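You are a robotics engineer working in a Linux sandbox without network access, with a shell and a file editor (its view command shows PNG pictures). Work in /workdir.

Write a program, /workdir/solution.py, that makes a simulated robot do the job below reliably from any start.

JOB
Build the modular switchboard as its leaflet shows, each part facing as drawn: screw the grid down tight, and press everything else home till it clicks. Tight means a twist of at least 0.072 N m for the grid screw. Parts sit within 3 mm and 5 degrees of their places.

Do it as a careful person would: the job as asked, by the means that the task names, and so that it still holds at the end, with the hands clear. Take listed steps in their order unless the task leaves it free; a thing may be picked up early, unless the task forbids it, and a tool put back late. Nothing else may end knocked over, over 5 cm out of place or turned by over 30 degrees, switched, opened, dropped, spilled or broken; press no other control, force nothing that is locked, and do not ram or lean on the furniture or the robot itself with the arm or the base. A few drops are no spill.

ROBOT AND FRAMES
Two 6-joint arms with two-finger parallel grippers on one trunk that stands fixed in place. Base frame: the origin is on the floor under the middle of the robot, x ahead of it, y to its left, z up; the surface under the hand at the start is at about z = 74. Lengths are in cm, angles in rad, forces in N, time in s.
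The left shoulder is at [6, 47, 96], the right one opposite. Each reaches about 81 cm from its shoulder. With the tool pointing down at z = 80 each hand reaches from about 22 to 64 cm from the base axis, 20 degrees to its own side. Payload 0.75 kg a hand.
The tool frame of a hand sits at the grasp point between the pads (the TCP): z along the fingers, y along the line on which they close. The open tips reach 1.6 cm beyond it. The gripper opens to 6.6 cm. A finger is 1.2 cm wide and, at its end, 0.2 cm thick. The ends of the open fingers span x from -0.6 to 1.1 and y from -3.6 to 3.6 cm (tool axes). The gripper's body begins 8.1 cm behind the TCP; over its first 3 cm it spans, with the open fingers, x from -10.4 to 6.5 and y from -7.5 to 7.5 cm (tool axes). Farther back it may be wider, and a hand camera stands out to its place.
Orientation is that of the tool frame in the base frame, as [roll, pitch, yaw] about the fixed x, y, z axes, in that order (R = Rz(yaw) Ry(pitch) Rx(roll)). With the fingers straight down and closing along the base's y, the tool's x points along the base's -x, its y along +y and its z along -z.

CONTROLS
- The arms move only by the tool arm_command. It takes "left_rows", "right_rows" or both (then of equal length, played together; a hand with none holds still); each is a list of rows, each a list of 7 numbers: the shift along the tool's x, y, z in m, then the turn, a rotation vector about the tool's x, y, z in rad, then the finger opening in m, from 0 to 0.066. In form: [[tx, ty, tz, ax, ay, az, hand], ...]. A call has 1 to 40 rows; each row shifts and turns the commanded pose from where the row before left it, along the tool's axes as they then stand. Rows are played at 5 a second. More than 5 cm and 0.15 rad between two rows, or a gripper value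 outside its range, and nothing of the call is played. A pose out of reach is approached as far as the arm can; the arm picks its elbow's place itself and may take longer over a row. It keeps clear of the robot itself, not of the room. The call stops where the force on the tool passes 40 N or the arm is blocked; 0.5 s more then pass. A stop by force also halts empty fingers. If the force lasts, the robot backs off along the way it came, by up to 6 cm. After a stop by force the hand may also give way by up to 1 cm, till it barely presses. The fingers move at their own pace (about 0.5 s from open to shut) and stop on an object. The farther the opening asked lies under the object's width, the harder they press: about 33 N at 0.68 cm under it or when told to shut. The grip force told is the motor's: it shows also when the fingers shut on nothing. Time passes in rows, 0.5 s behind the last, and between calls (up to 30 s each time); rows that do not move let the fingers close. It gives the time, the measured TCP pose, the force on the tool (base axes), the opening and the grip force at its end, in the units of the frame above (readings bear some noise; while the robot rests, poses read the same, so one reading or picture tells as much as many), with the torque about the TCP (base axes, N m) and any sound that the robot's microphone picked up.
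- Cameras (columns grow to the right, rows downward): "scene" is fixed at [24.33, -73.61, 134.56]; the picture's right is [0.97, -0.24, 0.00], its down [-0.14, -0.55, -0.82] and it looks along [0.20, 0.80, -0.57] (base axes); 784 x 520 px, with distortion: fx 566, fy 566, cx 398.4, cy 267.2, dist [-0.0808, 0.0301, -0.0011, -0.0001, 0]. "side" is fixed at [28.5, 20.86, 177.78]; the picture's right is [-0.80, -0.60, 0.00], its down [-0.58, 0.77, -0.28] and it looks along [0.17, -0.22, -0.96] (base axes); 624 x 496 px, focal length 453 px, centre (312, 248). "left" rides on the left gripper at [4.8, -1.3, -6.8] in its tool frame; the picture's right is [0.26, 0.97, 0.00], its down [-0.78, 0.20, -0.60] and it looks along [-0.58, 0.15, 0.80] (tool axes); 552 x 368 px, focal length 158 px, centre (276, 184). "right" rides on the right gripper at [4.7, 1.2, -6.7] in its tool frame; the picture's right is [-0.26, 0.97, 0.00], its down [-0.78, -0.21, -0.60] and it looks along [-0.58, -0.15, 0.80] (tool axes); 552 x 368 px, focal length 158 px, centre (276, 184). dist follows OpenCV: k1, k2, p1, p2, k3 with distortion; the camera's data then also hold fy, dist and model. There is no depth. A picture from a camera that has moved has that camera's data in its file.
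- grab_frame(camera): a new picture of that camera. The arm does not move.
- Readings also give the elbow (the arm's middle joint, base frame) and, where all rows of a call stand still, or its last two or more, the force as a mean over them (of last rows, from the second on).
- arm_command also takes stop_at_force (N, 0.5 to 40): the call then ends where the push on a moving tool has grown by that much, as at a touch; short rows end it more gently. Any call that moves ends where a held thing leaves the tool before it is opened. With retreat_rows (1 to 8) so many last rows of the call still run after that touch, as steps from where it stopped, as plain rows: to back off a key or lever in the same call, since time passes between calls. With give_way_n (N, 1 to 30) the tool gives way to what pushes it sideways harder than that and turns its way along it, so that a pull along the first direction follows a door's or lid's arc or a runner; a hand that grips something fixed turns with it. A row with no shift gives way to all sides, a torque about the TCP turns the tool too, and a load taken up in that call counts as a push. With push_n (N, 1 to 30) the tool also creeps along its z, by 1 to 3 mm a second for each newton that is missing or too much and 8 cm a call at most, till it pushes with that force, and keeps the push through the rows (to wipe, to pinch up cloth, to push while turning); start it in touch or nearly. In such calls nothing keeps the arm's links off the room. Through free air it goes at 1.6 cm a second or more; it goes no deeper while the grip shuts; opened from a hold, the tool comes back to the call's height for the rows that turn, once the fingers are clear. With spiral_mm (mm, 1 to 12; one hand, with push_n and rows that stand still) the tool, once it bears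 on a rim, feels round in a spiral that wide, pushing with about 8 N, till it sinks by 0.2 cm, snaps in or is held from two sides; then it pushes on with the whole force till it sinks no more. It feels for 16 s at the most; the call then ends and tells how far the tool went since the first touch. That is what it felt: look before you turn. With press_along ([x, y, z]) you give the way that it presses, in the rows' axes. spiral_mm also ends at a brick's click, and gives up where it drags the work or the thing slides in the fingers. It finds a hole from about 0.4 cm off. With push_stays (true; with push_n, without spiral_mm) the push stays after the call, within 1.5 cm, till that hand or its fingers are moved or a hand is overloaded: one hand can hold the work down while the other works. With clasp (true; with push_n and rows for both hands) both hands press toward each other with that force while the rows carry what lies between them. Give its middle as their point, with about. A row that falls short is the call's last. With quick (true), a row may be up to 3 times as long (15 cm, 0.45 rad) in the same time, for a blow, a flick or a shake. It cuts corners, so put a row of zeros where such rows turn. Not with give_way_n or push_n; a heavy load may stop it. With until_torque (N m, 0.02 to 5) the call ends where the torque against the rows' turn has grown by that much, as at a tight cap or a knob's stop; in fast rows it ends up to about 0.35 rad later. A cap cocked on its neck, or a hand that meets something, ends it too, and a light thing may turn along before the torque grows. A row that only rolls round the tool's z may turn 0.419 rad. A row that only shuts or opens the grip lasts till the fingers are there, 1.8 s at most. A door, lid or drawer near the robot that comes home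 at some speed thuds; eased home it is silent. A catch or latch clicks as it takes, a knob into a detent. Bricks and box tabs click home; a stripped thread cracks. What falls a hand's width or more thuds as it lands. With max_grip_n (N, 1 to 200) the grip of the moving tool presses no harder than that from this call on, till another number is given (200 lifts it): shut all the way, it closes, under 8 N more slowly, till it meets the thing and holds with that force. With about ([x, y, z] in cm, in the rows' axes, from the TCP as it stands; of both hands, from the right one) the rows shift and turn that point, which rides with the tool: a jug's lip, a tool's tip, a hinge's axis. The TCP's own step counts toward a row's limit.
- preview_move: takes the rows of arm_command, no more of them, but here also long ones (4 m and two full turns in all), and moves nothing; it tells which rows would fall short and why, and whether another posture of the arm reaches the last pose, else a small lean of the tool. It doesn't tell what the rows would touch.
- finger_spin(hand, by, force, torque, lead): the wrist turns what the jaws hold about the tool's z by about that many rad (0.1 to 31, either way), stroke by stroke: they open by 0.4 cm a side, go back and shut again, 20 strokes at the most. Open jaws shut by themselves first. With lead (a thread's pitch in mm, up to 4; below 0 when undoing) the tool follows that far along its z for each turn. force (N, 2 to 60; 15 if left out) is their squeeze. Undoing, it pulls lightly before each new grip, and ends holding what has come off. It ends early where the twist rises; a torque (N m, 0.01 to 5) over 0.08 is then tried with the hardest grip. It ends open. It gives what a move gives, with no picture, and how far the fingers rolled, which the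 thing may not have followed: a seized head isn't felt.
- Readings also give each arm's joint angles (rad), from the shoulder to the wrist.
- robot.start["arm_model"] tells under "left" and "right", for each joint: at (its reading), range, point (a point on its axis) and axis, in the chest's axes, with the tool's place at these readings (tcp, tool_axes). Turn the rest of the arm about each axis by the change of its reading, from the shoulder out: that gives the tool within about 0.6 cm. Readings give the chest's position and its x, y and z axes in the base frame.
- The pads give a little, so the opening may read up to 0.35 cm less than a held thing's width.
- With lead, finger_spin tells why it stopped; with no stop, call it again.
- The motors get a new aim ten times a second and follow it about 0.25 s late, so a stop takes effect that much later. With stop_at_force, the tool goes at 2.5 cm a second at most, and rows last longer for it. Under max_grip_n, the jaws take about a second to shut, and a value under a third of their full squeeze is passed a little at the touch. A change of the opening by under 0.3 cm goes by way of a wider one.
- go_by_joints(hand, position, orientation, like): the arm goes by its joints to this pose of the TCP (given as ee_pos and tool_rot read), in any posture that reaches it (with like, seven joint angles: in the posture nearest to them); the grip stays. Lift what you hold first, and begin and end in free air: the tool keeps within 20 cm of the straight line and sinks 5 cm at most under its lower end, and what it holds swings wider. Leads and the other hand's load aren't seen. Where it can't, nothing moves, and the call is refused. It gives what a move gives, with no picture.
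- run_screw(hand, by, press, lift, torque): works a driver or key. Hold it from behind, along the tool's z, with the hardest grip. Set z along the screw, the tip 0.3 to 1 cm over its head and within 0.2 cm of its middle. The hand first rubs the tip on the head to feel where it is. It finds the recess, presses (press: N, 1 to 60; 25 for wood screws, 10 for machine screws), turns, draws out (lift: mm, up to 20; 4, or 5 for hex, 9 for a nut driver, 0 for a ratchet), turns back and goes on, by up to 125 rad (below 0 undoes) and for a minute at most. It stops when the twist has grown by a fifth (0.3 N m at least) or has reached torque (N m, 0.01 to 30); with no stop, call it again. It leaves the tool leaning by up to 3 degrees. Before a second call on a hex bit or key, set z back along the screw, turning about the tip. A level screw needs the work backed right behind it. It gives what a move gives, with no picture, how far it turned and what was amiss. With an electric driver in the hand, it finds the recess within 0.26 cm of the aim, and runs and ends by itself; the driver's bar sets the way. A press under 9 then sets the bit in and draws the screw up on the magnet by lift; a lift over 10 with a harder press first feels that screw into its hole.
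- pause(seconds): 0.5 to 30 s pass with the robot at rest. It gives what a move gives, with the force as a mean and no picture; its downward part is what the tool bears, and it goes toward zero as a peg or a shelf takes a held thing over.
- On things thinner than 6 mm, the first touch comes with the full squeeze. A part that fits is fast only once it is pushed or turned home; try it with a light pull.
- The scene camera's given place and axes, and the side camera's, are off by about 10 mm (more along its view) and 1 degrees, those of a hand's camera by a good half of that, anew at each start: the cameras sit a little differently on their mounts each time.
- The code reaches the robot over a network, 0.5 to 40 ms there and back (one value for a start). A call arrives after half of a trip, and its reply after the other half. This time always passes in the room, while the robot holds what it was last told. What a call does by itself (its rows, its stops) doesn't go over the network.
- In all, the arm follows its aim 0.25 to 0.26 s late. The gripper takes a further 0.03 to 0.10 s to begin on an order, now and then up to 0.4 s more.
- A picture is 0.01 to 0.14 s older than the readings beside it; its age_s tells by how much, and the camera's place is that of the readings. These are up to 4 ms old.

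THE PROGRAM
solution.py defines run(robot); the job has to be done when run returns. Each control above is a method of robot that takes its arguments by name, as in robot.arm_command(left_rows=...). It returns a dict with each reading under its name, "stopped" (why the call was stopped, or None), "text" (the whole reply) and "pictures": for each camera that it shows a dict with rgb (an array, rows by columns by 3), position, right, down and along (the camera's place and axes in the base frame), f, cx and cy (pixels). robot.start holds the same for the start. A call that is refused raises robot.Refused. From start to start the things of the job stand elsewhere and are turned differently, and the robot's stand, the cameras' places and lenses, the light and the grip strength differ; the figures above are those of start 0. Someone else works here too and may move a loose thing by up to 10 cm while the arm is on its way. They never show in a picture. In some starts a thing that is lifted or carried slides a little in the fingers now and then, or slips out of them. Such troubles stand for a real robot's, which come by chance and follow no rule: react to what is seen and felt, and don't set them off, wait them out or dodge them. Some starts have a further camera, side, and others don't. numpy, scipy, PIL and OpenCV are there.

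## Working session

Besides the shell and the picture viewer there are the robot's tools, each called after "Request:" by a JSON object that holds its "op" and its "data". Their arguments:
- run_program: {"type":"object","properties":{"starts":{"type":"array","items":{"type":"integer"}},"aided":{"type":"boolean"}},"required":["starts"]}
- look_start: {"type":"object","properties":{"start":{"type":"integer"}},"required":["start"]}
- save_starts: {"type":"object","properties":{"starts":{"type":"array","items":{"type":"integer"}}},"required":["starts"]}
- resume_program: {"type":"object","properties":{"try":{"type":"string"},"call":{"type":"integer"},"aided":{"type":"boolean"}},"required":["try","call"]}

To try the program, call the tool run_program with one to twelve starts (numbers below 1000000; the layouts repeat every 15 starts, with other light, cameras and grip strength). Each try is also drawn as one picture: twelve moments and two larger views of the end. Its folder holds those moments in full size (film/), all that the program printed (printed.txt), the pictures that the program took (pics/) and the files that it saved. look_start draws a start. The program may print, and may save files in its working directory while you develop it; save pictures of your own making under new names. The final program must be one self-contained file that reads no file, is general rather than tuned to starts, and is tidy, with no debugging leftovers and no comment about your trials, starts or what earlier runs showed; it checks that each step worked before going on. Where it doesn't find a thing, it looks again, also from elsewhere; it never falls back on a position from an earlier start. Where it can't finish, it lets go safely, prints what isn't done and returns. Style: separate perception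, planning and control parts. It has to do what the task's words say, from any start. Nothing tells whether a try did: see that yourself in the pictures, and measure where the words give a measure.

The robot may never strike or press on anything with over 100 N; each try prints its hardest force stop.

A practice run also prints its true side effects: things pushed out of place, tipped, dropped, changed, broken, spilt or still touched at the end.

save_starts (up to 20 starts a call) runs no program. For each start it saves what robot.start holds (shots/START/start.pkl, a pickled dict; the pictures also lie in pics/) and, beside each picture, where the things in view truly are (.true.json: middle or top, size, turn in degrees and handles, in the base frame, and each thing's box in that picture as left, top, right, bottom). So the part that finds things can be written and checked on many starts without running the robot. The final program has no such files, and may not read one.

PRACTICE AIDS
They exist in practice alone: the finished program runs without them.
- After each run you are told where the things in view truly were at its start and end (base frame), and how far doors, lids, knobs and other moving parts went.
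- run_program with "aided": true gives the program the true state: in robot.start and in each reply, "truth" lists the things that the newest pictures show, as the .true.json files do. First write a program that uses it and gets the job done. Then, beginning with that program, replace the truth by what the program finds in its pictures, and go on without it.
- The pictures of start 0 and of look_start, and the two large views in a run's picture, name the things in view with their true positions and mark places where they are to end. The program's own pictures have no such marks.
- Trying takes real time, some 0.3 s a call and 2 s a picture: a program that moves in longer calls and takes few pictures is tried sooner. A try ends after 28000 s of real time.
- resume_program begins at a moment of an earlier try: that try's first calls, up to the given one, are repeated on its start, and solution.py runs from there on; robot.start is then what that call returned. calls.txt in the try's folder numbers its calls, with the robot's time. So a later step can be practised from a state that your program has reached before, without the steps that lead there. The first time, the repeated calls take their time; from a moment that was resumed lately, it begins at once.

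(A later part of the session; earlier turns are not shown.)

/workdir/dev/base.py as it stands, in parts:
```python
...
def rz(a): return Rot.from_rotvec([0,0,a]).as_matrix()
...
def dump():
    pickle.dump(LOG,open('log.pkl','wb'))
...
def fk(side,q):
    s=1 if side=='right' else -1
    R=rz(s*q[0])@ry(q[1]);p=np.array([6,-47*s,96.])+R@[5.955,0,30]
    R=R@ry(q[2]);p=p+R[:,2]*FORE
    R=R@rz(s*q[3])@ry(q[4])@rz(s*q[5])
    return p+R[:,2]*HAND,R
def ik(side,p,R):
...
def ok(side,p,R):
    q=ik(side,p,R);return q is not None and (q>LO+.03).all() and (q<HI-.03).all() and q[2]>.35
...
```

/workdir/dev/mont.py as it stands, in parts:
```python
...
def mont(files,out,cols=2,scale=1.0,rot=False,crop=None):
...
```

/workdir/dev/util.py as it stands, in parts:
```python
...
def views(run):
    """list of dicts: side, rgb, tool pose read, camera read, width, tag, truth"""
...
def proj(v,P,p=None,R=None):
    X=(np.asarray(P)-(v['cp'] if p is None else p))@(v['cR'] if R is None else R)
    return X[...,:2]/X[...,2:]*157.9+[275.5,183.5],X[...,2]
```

View /workdir/v/m.png

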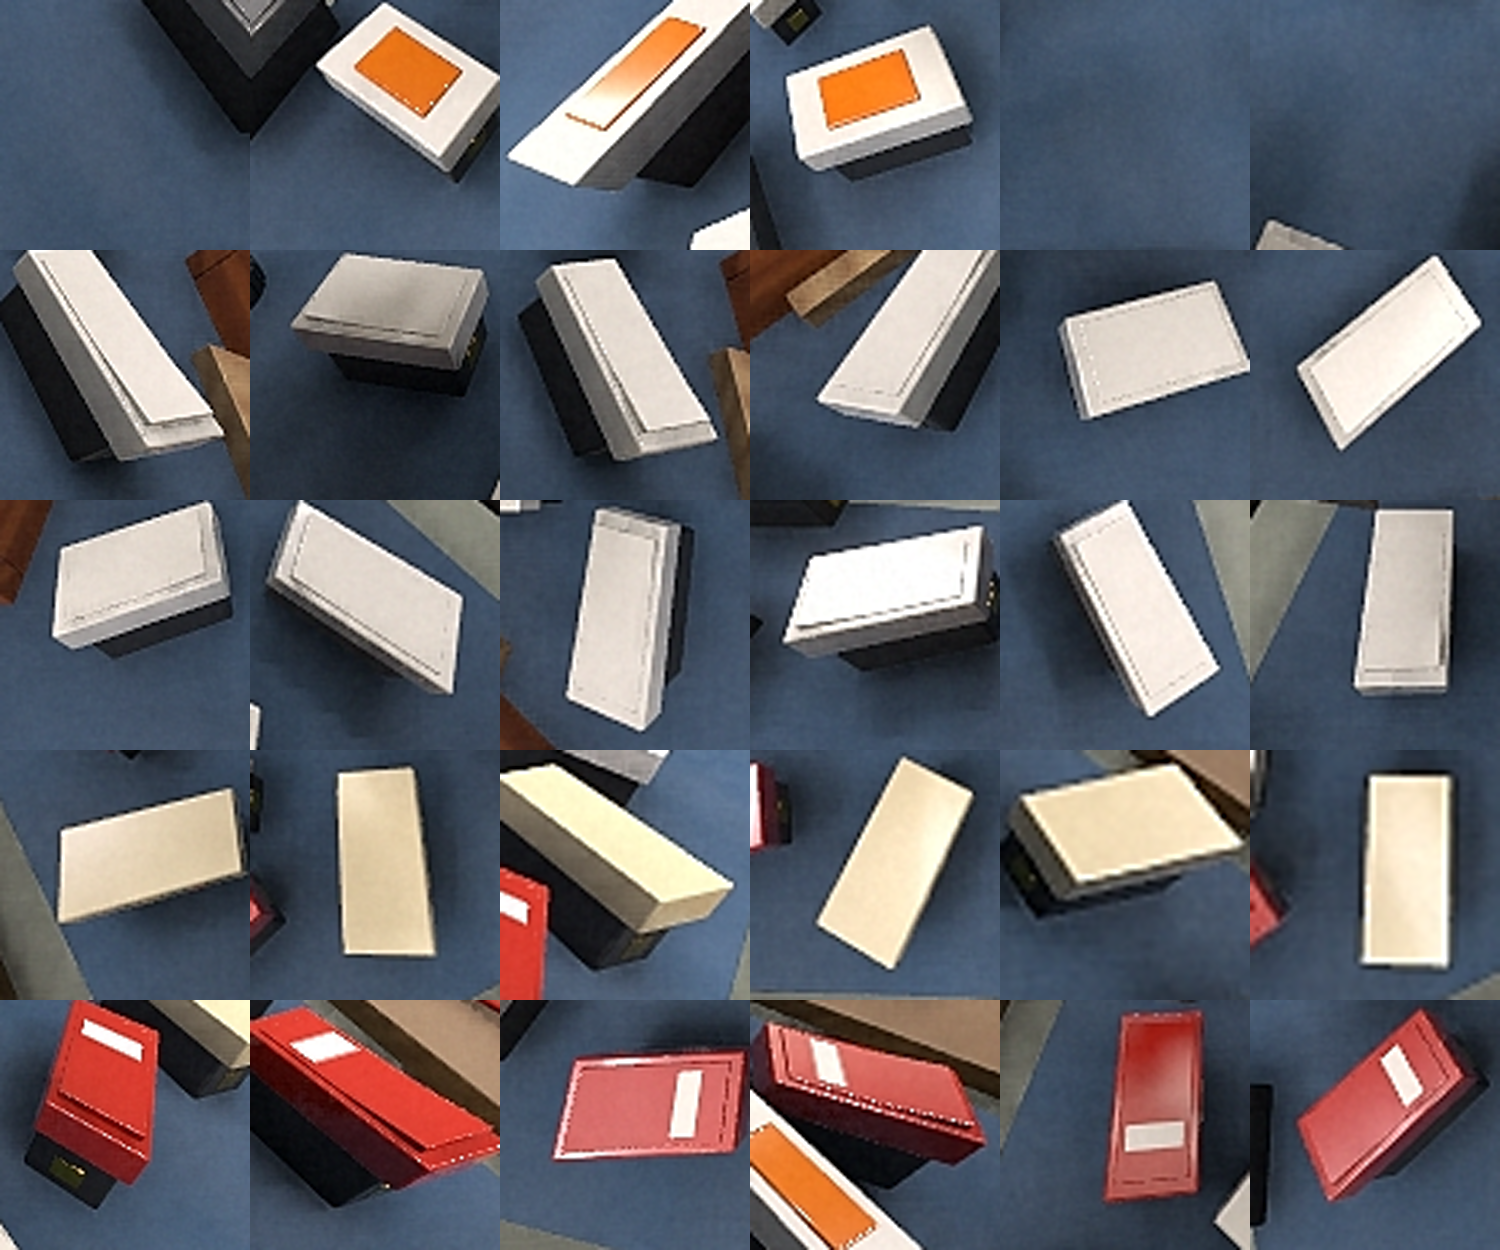

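View /workdir/v/m2.png

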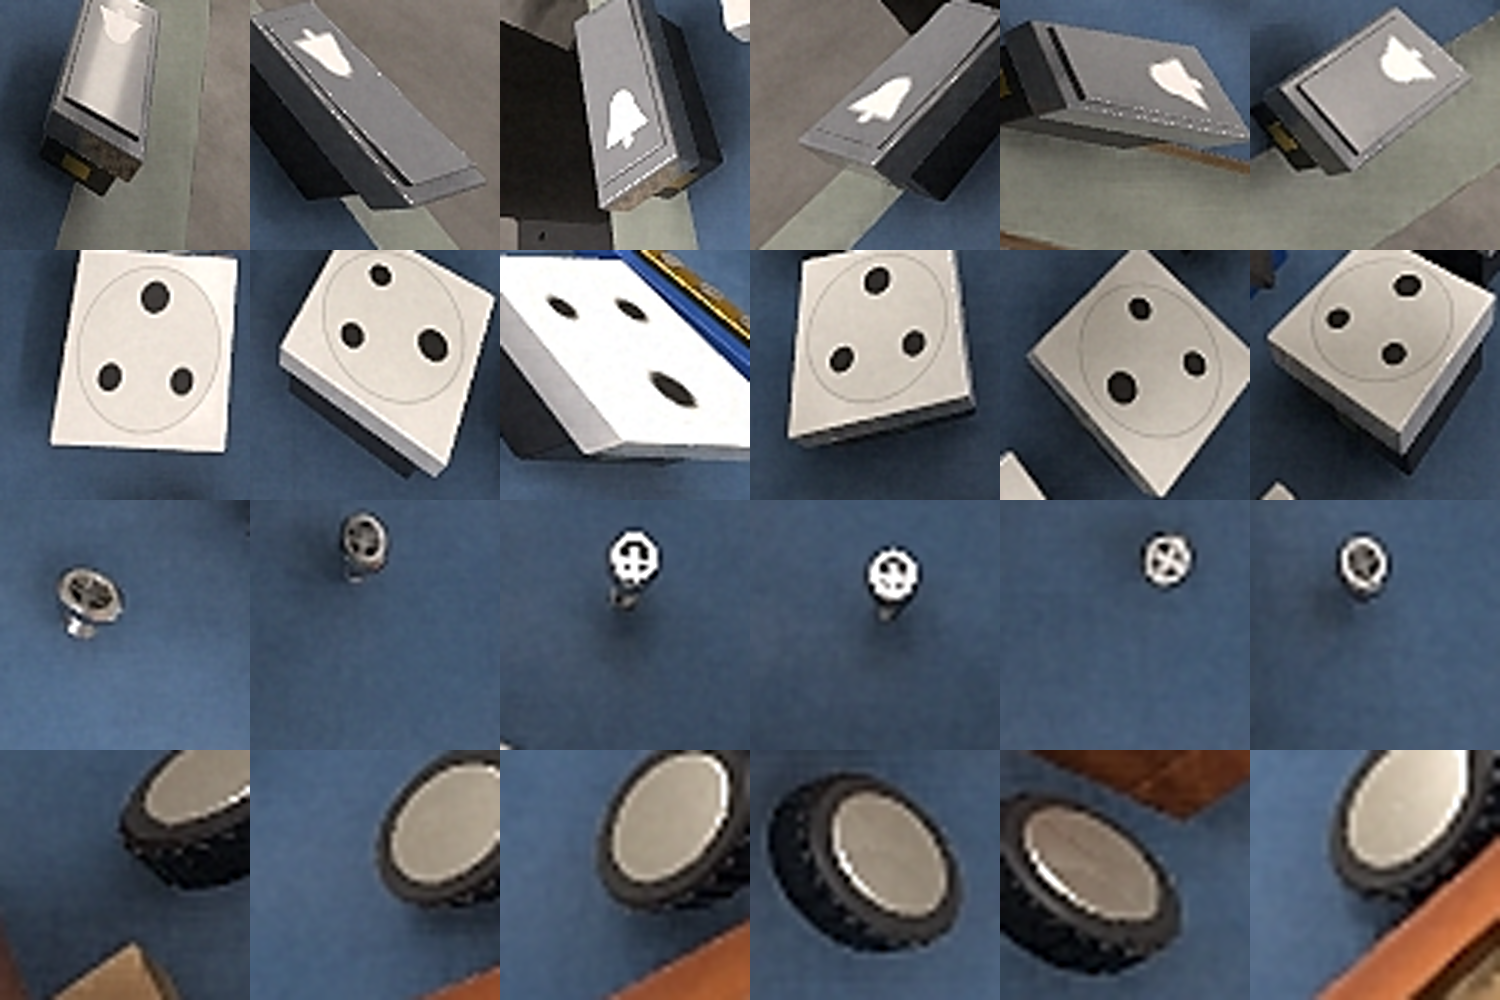

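```bash
cd /workdir; python3 -c "
from dev.util import *
from dev.mont import mont
ims=[]
for run,s in (('005_start0','right'),('005_start1','left')):
    V=[v for v in views(run) if v['tag']=='finger' and v['side']==s]
    print([v['w'] for v in V])
    ims.append([(255*(V[i]['rgb']/255.)**.6).astype(np.uint8) for i in (0,2,3)])
mont([ims[j][i] for i in range(3) for j in range(2)],'v/m.png',2,1.5)
"
```

```text
[6.59, 4.51, 2.21, 0.0, 6.59]
[6.59, 4.51, 2.19, 0.0, 6.59]
```

View /workdir/v/m.png

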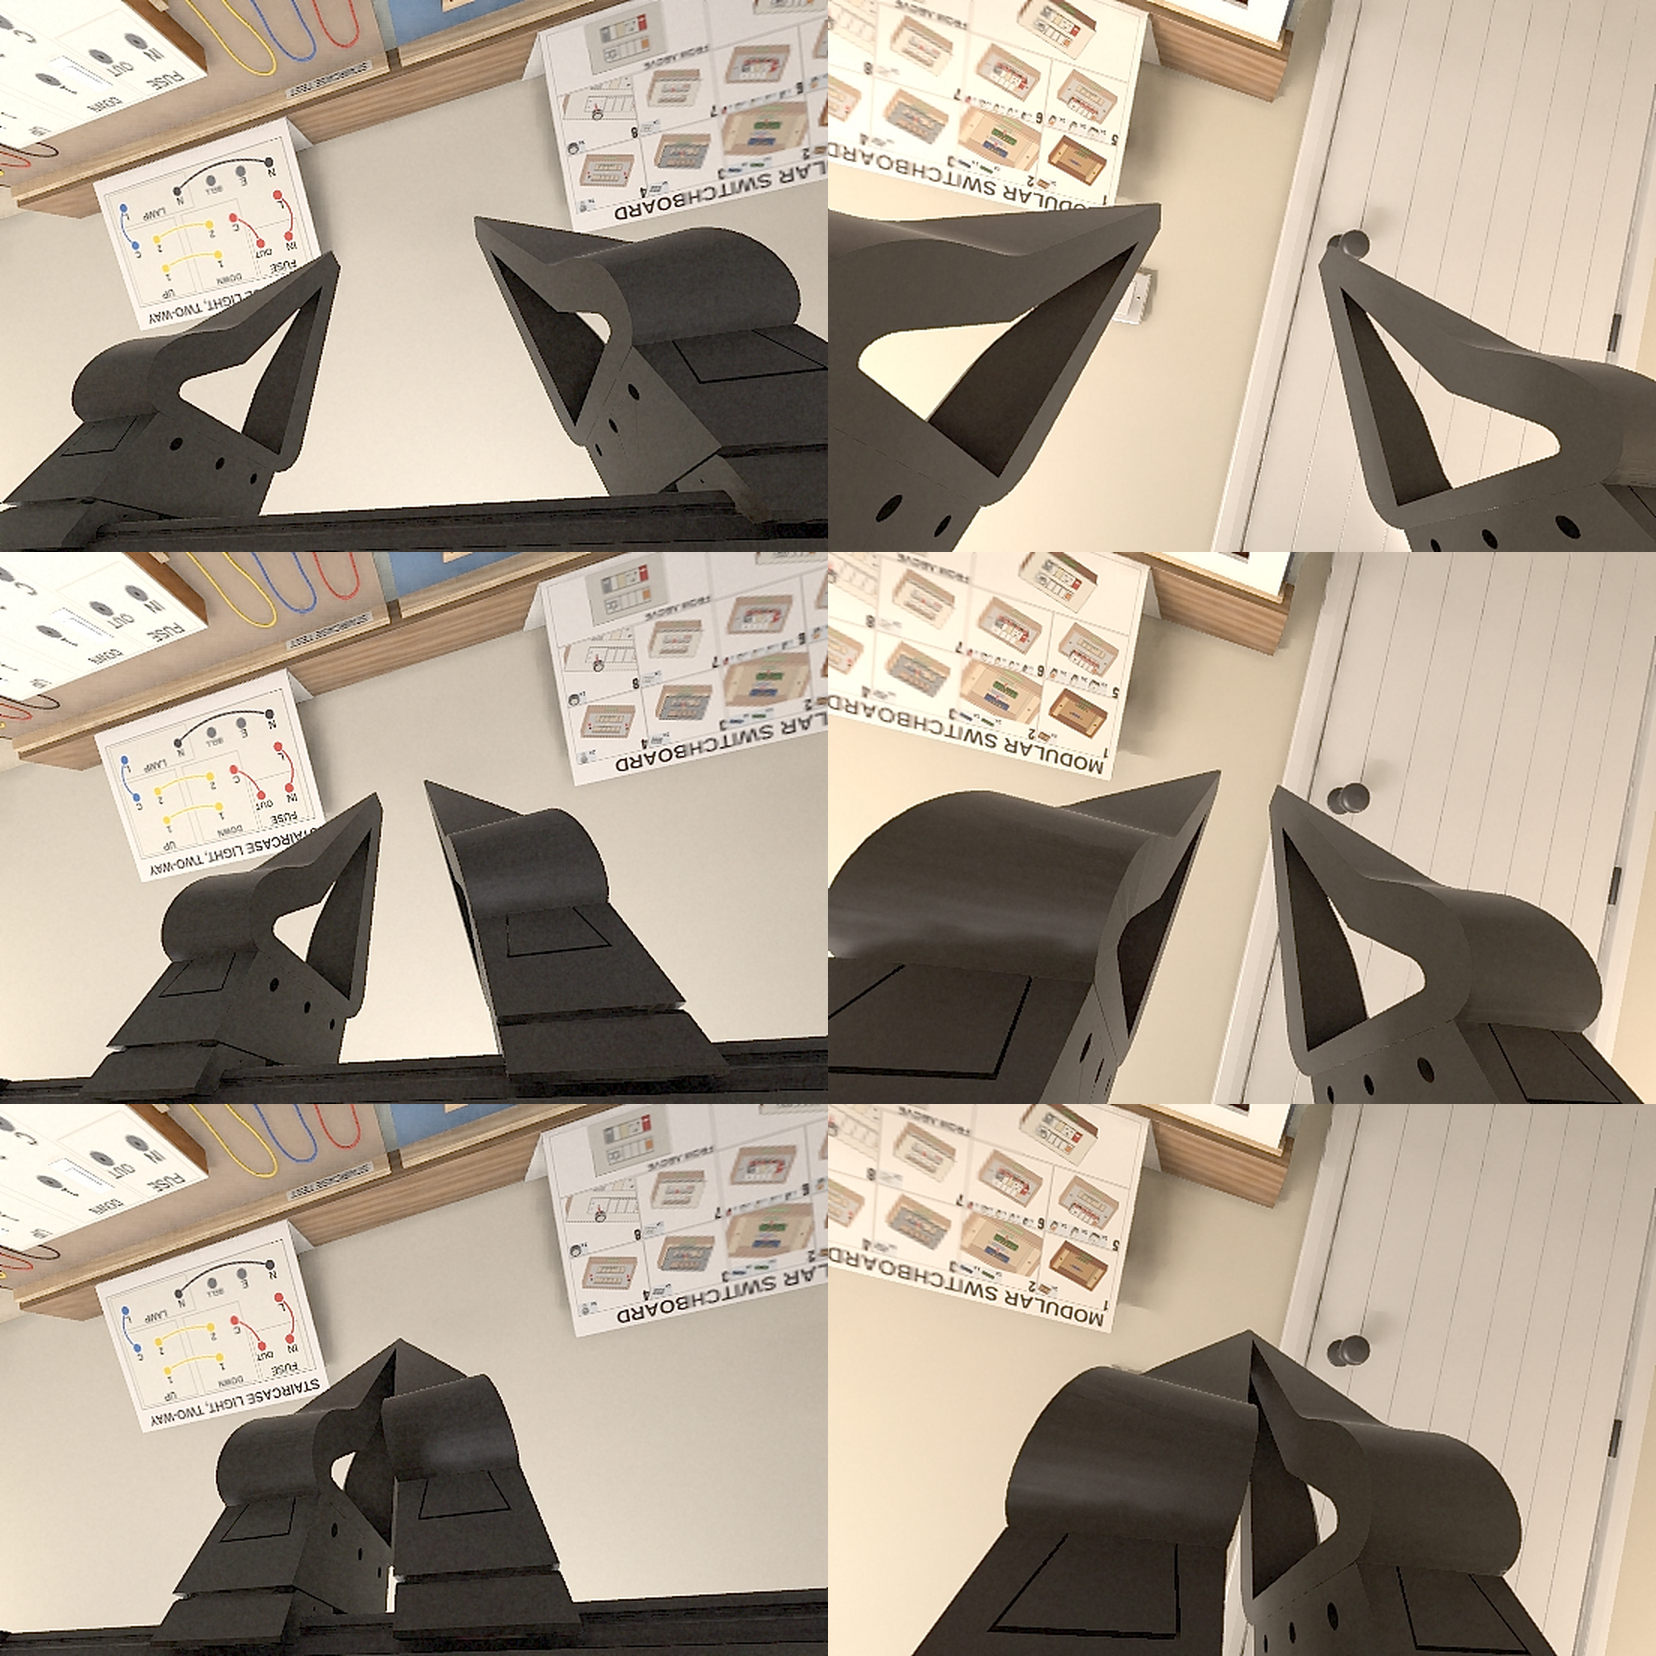

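```bash
cd /workdir; python3 -c "
from dev.util import *
from dev.mont import mont
V=views('005_start1');ims=[]
for tgt in ([40.2,2,78],[36.2,29,77.9],[51.8,29,78]):
    c=[]
    for i,v in enumerate(V):
        if v['side']!='left':continue
        uv,z=proj(v,tgt)
        if z>2 and 150<uv[0]<400 and 50<uv[1]<140: c.append((z,i))
    c.sort();print(c[:4])
    ims+=[V[i]['rgb'][:260] for z,i in (c*2)[:2]]
mont(ims,'v/m.png',2,1.5)
"
```

```text
[(array(10.32), 10), (array(16.82), 12), (array(19.45), 33), (array(19.82), 22)]
[(array(12.03), 31), (array(13.45), 13), (array(13.66), 11), (array(13.72), 38)]
[(array(16.22), 47), (array(17.37), 52), (array(19.53), 48)]
```

View /workdir/v/m.png

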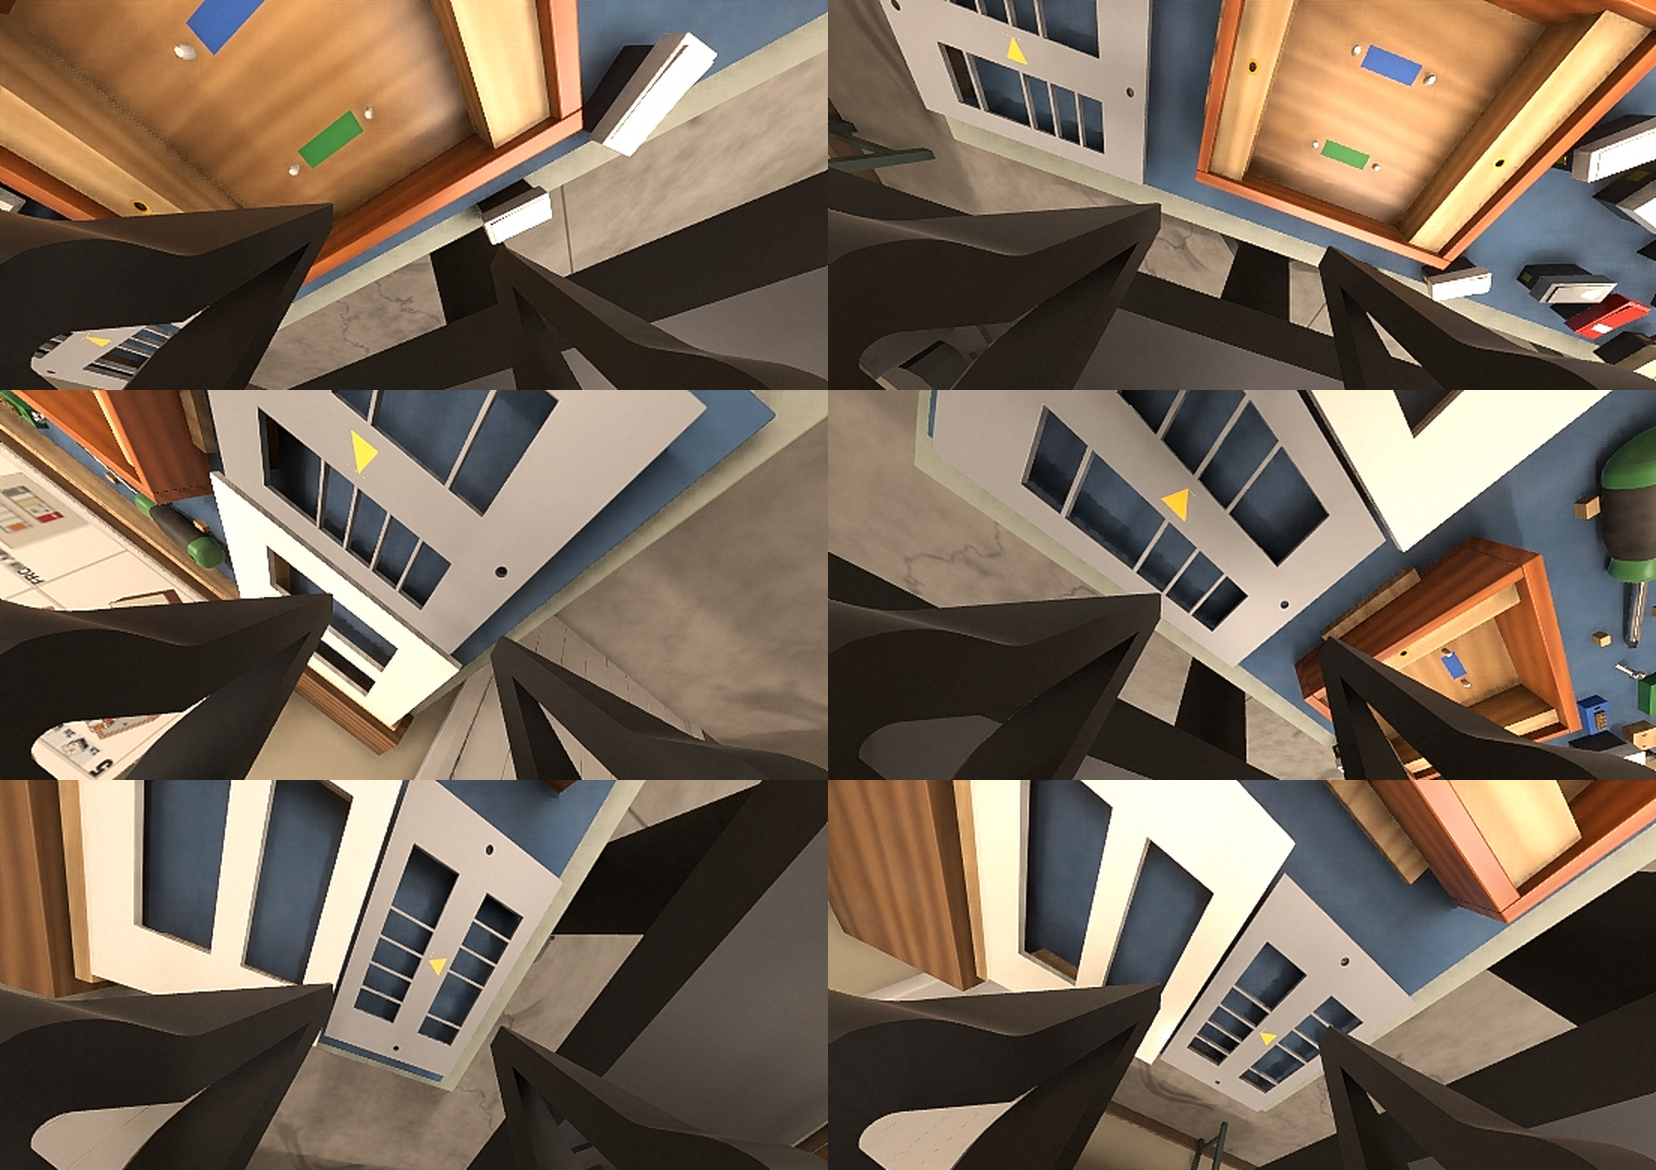

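```bash
cd /workdir; cat > dev/edge.py <<'EOF'
from dev.util import *
F=157.9;C0=np.array([275.5,183.5])
def rect(cx,cy,hx,hy,z):
    P=np.array([[cx-hx,cy-hy,z],[cx+hx,cy-hy,z],[cx+hx,cy+hy,z],[cx-hx,cy+hy,z]]);return [(P[i],P[(i+1)%4]) for i in range(4)]
def pj(P,p,R,f=F,c0=C0):
    X=(P-p)@R;return X[...,:2]/np.maximum(X[...,2:],.05)*f+c0,X[...,2]
def hidden(P,eye,boxes):
    h=np.zeros(len(P),bool)
    for c,half,Rb in boxes:
        o=(eye-c)@Rb;d=(P-eye)@Rb;d=np.where(abs(d)<1e-9,1e-9,d);hh=np.maximum(np.array(half)-.04,.01)
        t0=(-hh-o)/d;t1=(hh-o)/d;a=np.minimum(t0,t1).max(1);b=np.maximum(t0,t1).min(1)
        h|=(a<b)&(a<.998)&(b>0)
    return h
def fingermask(rgb):
    g=cv2.GaussianBlur(rgb.astype(np.float32).mean(2),(0,0),1)
    m=(g<75).astype(np.uint8);m=cv2.morphologyEx(m,cv2.MORPH_OPEN,np.ones((3,3)))
    n,l=cv2.connectedComponents(m);keep=set(l[-1])-{0}
    m=np.isin(l,list(keep)).astype(np.uint8);m=cv2.morphologyEx(m,cv2.MORPH_CLOSE,np.ones((25,25)))
    return cv2.dilate(m,np.ones((11,11)))>0
def measure(img,uv,tn,rng,sig=None):
    nr=np.stack([-tn[:,1],tn[:,0]],1)
    s=np.arange(-rng-1.5,rng+1.6,.5);a=np.arange(-3,3.1,1.5)
    Q=(uv[:,None,None]+s[None,:,None,None]*nr[:,None,None]+a[None,None,:,None]*tn[:,None,None]).astype(np.float32)
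    pr=cv2.remap(img,Q[...,0].reshape(len(uv),-1),Q[...,1].reshape(len(uv),-1),cv2.INTER_LINEAR,borderMode=cv2.BORDER_REPLICATE).reshape(len(uv),len(s),len(a),3).mean(2)
    g=np.linalg.norm(pr[:,2:]-pr[:,:-2],axis=2);s=s[1:-1]
    pk=(g[:,1:-1]>=g[:,:-2])&(g[:,1:-1]>g[:,2:])
    sc=np.where(pk,np.sqrt(g[:,1:-1])*np.exp(-.5*(s[1:-1]/(sig or rng*.6))**2),0)
    k=sc.argmax(1)+1;i=np.arange(len(uv));g0,g1,g2=g[i,k-1],g[i,k],g[i,k+1]
    off=s[k]+.25*(g0-g2)/np.minimum(g0-2*g1+g2,-1e-6)
    return uv+off[:,None]*nr,nr,np.where(sc.max(1)>0,g1,0)
def samples(S,p,R,boxes,mask,step=.8):
    idx=[];tt=[]
    for i,(a,b) in enumerate(S):
        n=max(1,int(np.linalg.norm(b-a)/step));idx+=[i]*n;tt+=list((np.arange(n)+.7)/(n+.4))
    idx=np.array(idx);tt=np.array(tt)[:,None];P=S[idx,0]*(1-tt)+S[idx,1]*tt
    uv,z=pj(P,p,R);ok=(z>1)&(uv>5).all(1)&(uv<[546,362]).all(1)&(np.linalg.norm(P-p,axis=1)<45)
    ok[ok]=~mask[uv[ok,1].astype(int),uv[ok,0].astype(int)]
    ok[ok]=~hidden(P[ok],p,boxes)
    idx,tt,P,uv=idx[ok],tt[ok],P[ok],uv[ok]
    tn=pj(P+(S[idx,1]-S[idx,0])*1e-3,p,R)[0]-uv;tn/=np.linalg.norm(tn,axis=1)[:,None]
    return idx,tt,P,uv,tn
def jac(P,nr,p,R):
    X=(P-p)@R;g=np.stack([nr[:,0],nr[:,1],-(nr*X[:,:2]).sum(1)/X[:,2]],1)*F/X[:,2:];g=g@R.T
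    return np.hstack([-g,np.cross(g,P-p)])
def track(v,S,boxes,p,R,rngs,prior=(1.5,.08)):
    p0,R0=p.copy(),R.copy();W0=np.diag([prior[0]**-2]*3+[prior[1]**-2]*3)
    for rng in rngs:
        idx,tt,P,uv,tn=samples(S,p,R,boxes,v['mask'])
        if len(P)<20: return None
        m,nr,g=measure(v['img'] if rng<5 else v['img2'],uv,tn,rng)
        for it in range(5):
            e=((m-pj(P,p,R)[0])*nr).sum(1);J=jac(P,nr,p,R);c=max(.4,rng*.5**(it))
            w=np.minimum(g/8,1)**2/(1+(e/c)**2)**2/max(1,c)**2
            H=J.T@(J*w[:,None]);x=np.linalg.solve(H+W0,J.T@(w*e)-W0@np.r_[p-p0,Rot.from_matrix(R@R0.T).as_rotvec()])
            p=p+x[:3];R=Rot.from_rotvec(x[3:]).as_matrix()@R
    good=(abs(e)<1)&(g>3)
    return dict(p=p,R=R,n=len(P),good=good.sum(),H=H,obs=(idx,tt,m,nr,g),e=e)
def prep(V):
    M={s:fingermask([v for v in V if v['side']==s and v['tag']=='finger'][0]['rgb']) for s in('left','right')}
    for v in V:
        v['mask']=M[v['side']]
def load(v):
    v['img']=cv2.GaussianBlur(v['rgb'].astype(np.float32),(0,0),.7);v['img2']=cv2.GaussianBlur(v['img'],(0,0),1.)
def unload(v): v.pop('img');v.pop('img2')
def draw(v,S,boxes,p,R,sc=2):
    im=cv2.resize(v['rgb'],None,fx=sc,fy=sc,interpolation=cv2.INTER_CUBIC)
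    for u in samples(S,p,R,boxes,v['mask'],.4)[3]: cv2.circle(im,tuple(np.round(((u+.5)*sc-.5)*16).astype(int)),14,(0,255,255),-1,cv2.LINE_AA,4)
    return im
D0=dict(ox=8,oy=11.25,ix=7.15,iy=10.4,ly=8.2,lz=79.5,fz=75.8,bx=3.2,gx=-3.2,my=0,mhx=.8,mhy=1.7,gz=77.7,gox=7,goy=10.25,gcx=-4,gcy=27,rx=3.4,sl=2.,pitch=2.25,div=.2,ccx=11.6,ccy=27,cz=78.1,cox=8.2,coy=11.6,crx=3.4,wx=2.3,wy=6.85,matf=-12,matl=39.5,matr=-41,tabf=-15.5)
def model(D,B):
    d=type('D',(),D);S=rect(0,0,d.ox,d.oy,80.2)+rect(0,0,d.ix,d.iy,80.2)+rect(0,0,d.ix,d.ly,d.lz)[1::2]+rect(0,0,d.ix,d.iy,d.lz)[1::2]
    S+=rect(d.bx,d.my,d.mhx,d.mhy,d.fz)+rect(d.gx,d.my,d.mhx,d.mhy,d.fz)+rect(d.gcx,d.gcy,d.gox,d.goy,d.gz)
    for sx,ws in ((1,[1,1,1,1,2]),(-1,[1,2,1,1,1])):
        u=3
        for w in ws: S+=rect(d.gcx+sx*d.rx,d.gcy+(u-w/2)*d.pitch,d.sl,(w*d.pitch-d.div)/2,d.gz);u-=w
        S+=rect(d.ccx+sx*d.crx,d.ccy,d.wx,d.wy,d.cz)
    S+=rect(d.ccx,d.ccy,d.cox,d.coy,d.cz)
    S+=[([d.matf,d.matr,75.2],[d.matf,d.matl,75.2]),([d.matf,d.matr,75.2],[17,d.matr,75.2]),([d.matf,d.matl,75.2],[17,d.matl,75.2])]
    I=np.eye(3);bx=[]
    for s in(-1,1):
        bx+=[([s*(d.ox+d.ix)/2,0,77.7],[(d.ox-d.ix)/2,d.oy,2.5],I),([0,s*(d.oy+d.iy)/2,77.7],[d.ox,(d.oy-d.iy)/2,2.5],I),([0,s*(d.ly+d.iy)/2,(75.2+d.lz)/2],[d.ix,(d.iy-d.ly)/2,(d.lz-75.2)/2],I)]
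    bx+=[([d.gcx,d.gcy,d.gz-.15],[d.gox,d.goy,.15],I),([d.ccx,d.ccy,d.cz-.35],[d.cox,d.coy,.35],I)]
    return np.array(S,float)+B,[(np.array(c)+B,h,r) for c,h,r in bx]
def partboxes(T):
    return [(np.array(t['centre']),np.array(t['size'])/2+.15,Rot.from_euler('z',t['yaw'],degrees=True).as_matrix()) for t in T if max(t['size'])<8]
EOF
cat > dev/ba1.py <<'EOF'
from dev.edge import *
import sys
out={}
rs=np.random.default_rng(0)
for run,B in (('005_start0',[50.2,2,0]),('005_start5',[40.2,7,0]),('005_start1',[40.2,2,0])):
    V=views(run);prep(V);S,bx=model(D0,np.array(B))
    for i,v in enumerate(V):
        if v['tag']=='finger':continue
        load(v);best=None
        for k in range(14):
            r=track(v,S,bx,v['cp']+rs.normal(0,.5,3)*(k>0),Rot.from_rotvec(rs.normal(0,.04,3)*(k>0)).as_matrix()@v['cR'],(14,9,5,3,2))
            if r is None and k==0:break
            if r and (best is None or r['good']>best['good']): best=r
        unload(v)
        if best: out[run,i]=best
    print(run,[(i,int(r['good']),r['n']) for (u,i),r in out.items() if u==run][:40])
pickle.dump(out,open('dev/ba1.pkl','wb'))
EOF
time python3 -m dev.ba1; python3 -c "
from dev.edge import *
from dev.mont import mont
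o=pickle.load(open('dev/ba1.pkl','rb'));V=views('005_start1');prep(V);S,bx=model(D0,np.array([40.2,2,0]))
mont([draw(V[i],S,bx,o['005_start1',i]['p'],o['005_start1',i]['R'],1.5)[:390] for i in (10,12,31,13,47,52)],'v/m.png')"
```

```text
005_start0 [(10, 264, 315), (11, 174, 243), (12, 244, 319), (13, 257, 325), (14, 405, 516), (15, 79, 88), (16, 234, 298), (17, 378, 414), (18, 198, 240), (19, 161, 173), (20, 274, 320), (21, 381, 451), (22, 131, 181), (23, 299, 365), (24, 483, 563), (25, 434, 523), (26, 351, 423), (27, 272, 320), (28, 305, 356), (29, 274, 303), (30, 299, 354), (31, 348, 409), (32, 436, 479), (33, 310, 384), (34, 231, 259), (35, 258, 323), (36, 188, 248), (37, 410, 468), (38, 198, 209), (39, 350, 397), (40, 268, 318), (41, 401, 462), (42, 330, 438), (43, 210, 234), (44, 313, 382), (45, 264, 270), (46, 64, 75), (47, 218, 236), (48, 194, 205), (49, 91, 99)]
005_start5 [(10, 120, 296), (11, 214, 429), (12, 293, 331), (13, 379, 417), (14, 132, 230), (15, 454, 498), (16, 223, 335), (17, 118, 162), (18, 287, 504), (19, 175, 327), (20, 150, 248), (21, 248, 381), (22, 386, 453), (23, 175, 431), (24, 442, 506), (25, 387, 438), (26, 153, 196), (27, 200, 286), (28, 416, 495), (29, 391, 421), (30, 166, 289), (31, 406, 460), (32, 114, 181), (33, 292, 306), (34, 386, 398), (35, 271, 378), (36, 171, 406), (37, 574, 622), (38, 296, 376), (39, 370, 445), (40, 312, 502), (41, 229, 369), (42, 283, 287), (43, 258, 455), (44, 384, 421), (45, 356, 364), (46, 288, 297), (47, 274, 316), (48, 240, 406), (49, 148, 162)]
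005_start1 [(10, 152, 186), (11, 269, 301), (12, 299, 354), (13, 320, 366), (14, 433, 447), (15, 408, 461), (16, 394, 494), (17, 226, 274), (18, 362, 433), (19, 460, 541), (20, 386, 424), (21, 134, 176), (22, 224, 275), (23, 199, 230), (24, 379, 433), (25, 551, 585), (26, 293, 354), (27, 467, 493), (28, 372, 443), (29, 270, 307), (30, 230, 278), (31, 342, 376), (32, 466, 514), (33, 166, 230), (34, 222, 276), (35, 446, 496), (36, 292, 293), (37, 381, 422), (38, 344, 410), (39, 309, 378), (40, 369, 403), (41, 511, 543), (42, 327, 404), (43, 355, 408), (44, 282, 305), (45, 314, 322), (46, 334, 361), (47, 341, 349), (48, 362, 372), (49, 256, 275)]
real	1m24.080s
user	1m24.672s
sys	0m0.754s
```

View /workdir/v/m.png

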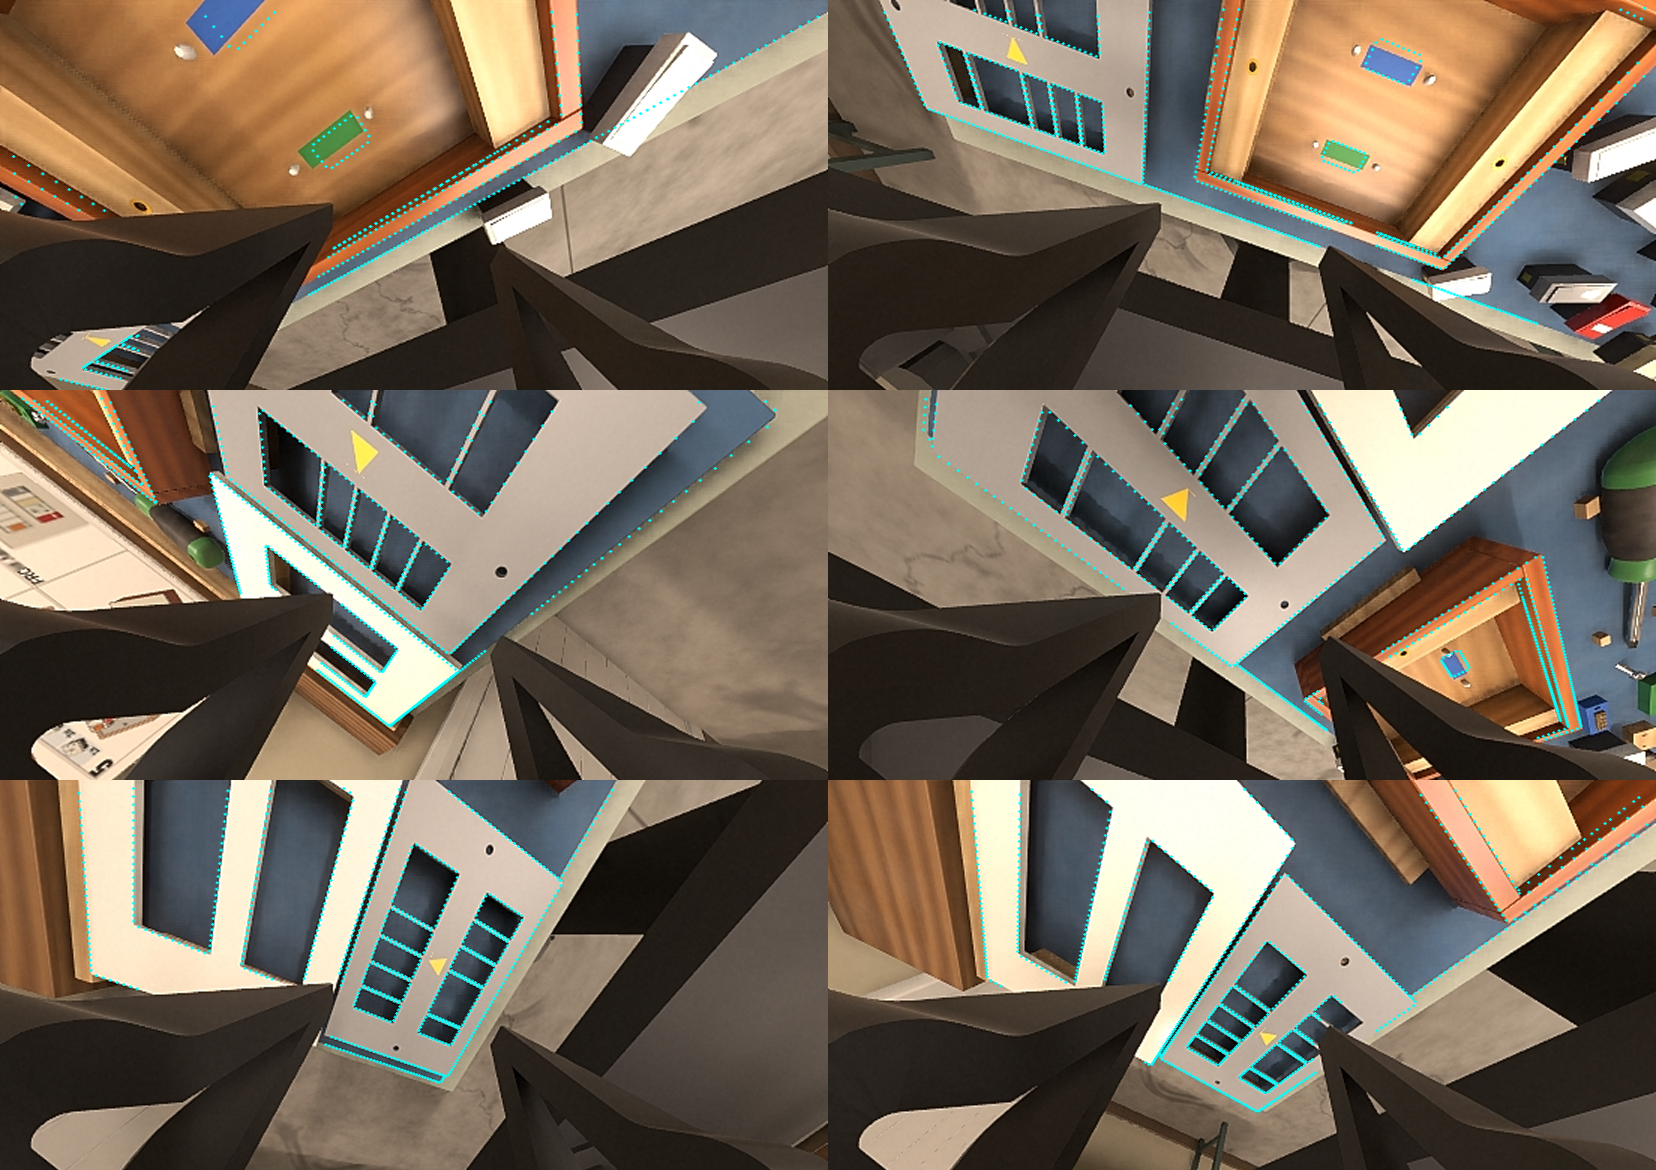

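```bash
cd /workdir; cat > dev/ba2.py <<'EOF'
from dev.edge import *
from dev.base import fk,ik,rz,ry
RUNS=(('005_start0',[50.2,2,0]),('005_start5',[40.2,7,0]),('005_start1',[40.2,2,0]))
def grav(q):
    a=q[1]+.196;b=q[1]+q[2]
    zx=np.sin(b)*np.cos(q[4])+np.cos(b)*np.sin(q[4])*np.cos(q[3])
    d5=-np.sin(b)*np.sin(q[4])*0+(np.cos(b)*np.sin(q[4])+np.sin(b)*np.cos(q[4])*np.cos(q[3]))
    d4=-np.sin(b)*np.sin(q[4])*np.sin(q[3])
    return np.array([0,1.3*np.sin(a)+np.sin(b)+.2*zx,np.sin(b)+.2*zx,d4,d5,0])
def kin(v,x):
    q=v['qr'];p0,R0=fk(v['side'],q)
    p,R=fk(v['side'],q+x[:6]+x[12:18]*grav(q))
    return p+R@(R0.T@(v['cp']-p0)+x[6:9])+x[18:21],R@Rot.from_rotvec(x[9:12]).as_matrix()@R0.T@v['cR']
SIG=np.r_[[.02,.02,.02,.05,.05,.05],[.6]*3,[.01]*3,[.02]*6,[.3]*3]
def fitkin(A):
    def res(x):
        o=[]
        for v in A:
            p,R=kin(v,x);o.append(v['L']@np.r_[v['fit']['p']-p,Rot.from_matrix(v['fit']['R']@R.T).as_rotvec()])
        return np.r_[np.ravel(o),x/SIG]
    for v in A:
        C=np.linalg.inv(v['fit']['H']+1e-3*np.eye(6))+np.diag([.1**2]*3+[.005**2]*3);v['L']=np.linalg.cholesky(np.linalg.inv(C)).T
    return least_squares(res,np.zeros(len(SIG)),loss='soft_l1',x_scale=SIG,max_nfev=15).x
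def parts(v):
    S=[]
    for t in v['truth']:
        if t['size'][1]==4.5:
            S+=list(np.array(rect(0,0,2.24 if t['size'][0]>3 else 1.11,2.25,0))@rz(np.radians(t['yaw'])).T+[*t['centre'][:2],t['foot_top_z'][0]+3.5])
    return np.array(S).reshape(-1,2,3)
if __name__=='__main__':
    o=pickle.load(open('dev/ba1.pkl','rb'));V=[];D=dict(D0,f=157.9,cx=275.5,cy=183.5);D.update(bx=3,gx=-3,ix=7.1,iy=10.35)
    for run,B in RUNS:
        W=views(run);prep(W)
        for i,v in enumerate(W):
            if (run,i) in o: v.update(run=run,i=i,B=np.array(B),fit=o[run,i],qr=ik(v['side'],v['p'],v['R']));V.append(v)
    keys=[k for k in D if k not in('ox','oy','tabf')]
    for it in range(5):
        for run,B in RUNS:
            for s in('left','right'):
                A=[v for v in V if v['run']==run and v['side']==s]
                if it in(0,2): x=fitkin(A)
                for v in A:
                    load(v);S,bx=model(D,v['B']);bx=bx+partboxes(v['truth'])
                    c=[track(v,S,bx,v['fit']['p'],v['fit']['R'],(4,3) if it<3 else (2,),(.5,.03))]+([track(v,S,bx,*kin(v,x),(8,5,3),(.5,.03))] if it in(0,2) else [])
                    c=[r for r in c if r]
                    if c: v['fit']=max(c,key=lambda r:r['good'])
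                    unload(v)
        for k in range(3):
            S0=model(D,0)[0];dS=np.array([(model({**D,k:D[k]+1},0)[0]-S0) for k in keys])
            H=np.eye(len(keys))*1;b=np.zeros(len(keys));keep=[];E=[]
            for v in V:
                r=v['fit'];idx,tt,m,nr,g=r['obs'];S=S0+v['B'];P=S[idx,0]*(1-tt)+S[idx,1]*tt
                uv=pj(P,r['p'],r['R'],D['f'],[D['cx'],D['cy']])[0]
                e=((m-uv)*nr).sum(1);J=jac(P,nr,r['p'],r['R'])
                JD=np.einsum('knj,nj->nk',dS[:,idx,0]*(1-tt)+dS[:,idx,1]*tt,-J[:,:3]);JD[:,-3]=((uv-C0)*nr).sum(1)/F;JD[:,-2:]=nr
                w=np.minimum(g/8,1)**2/(1+(e/(1.5 if it<2 else .6))**2)**2*(r['good']>.6*r['n']);E+=list(e[g>8])
                A=np.linalg.inv(J.T@(J*w[:,None])+np.diag([4]*3+[1000]*3));Bm=J.T@(JD*w[:,None])
                H+=JD.T@(JD*w[:,None])-Bm.T@A@Bm;b+=JD.T@(w*e)-Bm.T@A@J.T@(w*e);keep.append((r,A,Bm,J.T@(w*e)))
            d=np.linalg.solve(H,b)
            for k,x_ in zip(keys,d): D[k]+=x_
            for r,A,Bm,g in keep:
                x_=A@(g-Bm@d);r['p']=r['p']+x_[:3];r['R']=Rot.from_rotvec(x_[3:]).as_matrix()@r['R']
        print(it,np.median(np.abs(E)),{k:round(float(x),2) for k,x in D.items()} if it in(0,4) else '')
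    pickle.dump((D,V),open('dev/ba2.pkl','wb'))
    for run,B in RUNS:
        for s in('left','right'):
            A=[v for v in V if v['run']==run and v['side']==s];x=fitkin(A)
            print(run,s,'off',np.degrees(x[:6]),'cam',x[6:9],np.degrees(x[9:12]),'g',np.degrees(x[13:17]),x[18:])
            e=np.array([np.r_[v['fit']['p']-kin(v,x)[0],np.degrees(Rot.from_matrix(v['fit']['R']@kin(v,x)[1].T).as_rotvec())] for v in A])
            print('   resid',np.median(abs(e),0)*1.48)
EOF
time python3 -m dev.ba2
```

```text
0 0.1990966310824116 {'ox': 8.0, 'oy': 11.25, 'ix': 7.13, 'iy': 10.38, 'ly': 7.4, 'lz': 79.44, 'fz': 75.85, 'bx': 3.02, 'gx': -2.99, 'my': 0.0, 'mhx': 0.59, 'mhy': 1.92, 'gz': 77.89, 'gox': 7.02, 'goy': 10.29, 'gcx': -4.0, 'gcy': 27.04, 'rx': 3.36, 'sl': 1.99, 'pitch': 2.26, 'div': 0.27, 'ccx': 11.64, 'ccy': 27.04, 'cz': 78.1, 'cox': 8.25, 'coy': 11.65, 'crx': 3.36, 'wx': 2.31, 'wy': 6.82, 'matf': -12.01, 'matl': 39.56, 'matr': -41.09, 'tabf': -15.5, 'f': 157.87, 'cx': 275.57, 'cy': 183.27}
1 0.18004677588194115 
2 0.1556529072559745 
3 0.14770207043681105 
4 0.14617770823907805 {'ox': 8.0, 'oy': 11.25, 'ix': 7.13, 'iy': 10.38, 'ly': 7.84, 'lz': 79.35, 'fz': 75.87, 'bx': 3.02, 'gx': -3.0, 'my': 0.01, 'mhx': 0.57, 'mhy': 1.97, 'gz': 77.92, 'gox': 7.01, 'goy': 10.28, 'gcx': -4.0, 'gcy': 27.03, 'rx': 3.35, 'sl': 1.99, 'pitch': 2.25, 'div': 0.27, 'ccx': 11.61, 'ccy': 27.03, 'cz': 78.13, 'cox': 8.23, 'coy': 11.64, 'crx': 3.36, 'wx': 2.31, 'wy': 6.81, 'matf': -12.0, 'matl': 39.55, 'matr': -41.32, 'tabf': -15.5, 'f': 157.92, 'cx': 275.51, 'cy': 183.43}
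005_start0 left off [ 0.53  0.35 -0.48 -1.65 -1.01  0.8 ] cam [-0.25 -0.23  0.05] [-0.54  0.64 -0.  ] g [ 0.05 -0.1   0.09  0.08] [-0.64 -0.04  0.05]
   resid [0.03 0.02 0.05 0.07 0.09 0.05]
005_start0 right off [-0.   -2.02  0.03  1.9   0.21 -1.65] cam [ 0.43  0.49 -1.37] [ 0.01  0.08 -0.1 ] g [ 0.09  1.35 -0.27  0.12] [ 0.61 -0.01 -1.5 ]
   resid [0.34 0.35 0.33 0.65 0.69 0.25]
005_start5 left off [ 0.85  0.44 -0.14 -2.67  0.07 -3.92] cam [0.57 0.15 0.19] [-0.17 -0.54  0.08] g [-0.18  0.02  0.27 -0.05] [-0.08 -0.14  0.02]
   resid [0.02 0.03 0.02 0.17 0.11 0.04]
005_start5 right off [-1.08 -0.24  1.19  3.13 -1.26 -4.45] cam [-0.38 -0.02 -0.57] [ 0.52 -0.14 -0.12] g [-0.05 -0.57  0.04 -0.88] [-0.16  0.05 -0.38]
   resid [0.25 0.34 0.36 0.6  0.45 0.22]
005_start1 left off [ 0.19  0.11  0.36 -0.38 -1.44  0.06] cam [-0.25  0.01  0.06] [ 0.28 -0.1   0.  ] g [-0.17 -0.1   0.31 -0.2 ] [-0.33  0.04  0.13]
   resid [0.04 0.05 0.05 0.15 0.14 0.08]
005_start1 right off [ 0.05  0.06 -0.53 -0.1   0.97 -0.38] cam [ 0.19 -0.5  -0.  ] [ 0.11 -0.27  0.02] g [-0.1   0.45  0.3   0.14] [ 0.18  0.18 -0.07]
   resid [0.09 0.09 0.15 0.35 0.29 0.17]
real	0m48.652s
user	0m55.179s
sys	0m0.707s
```

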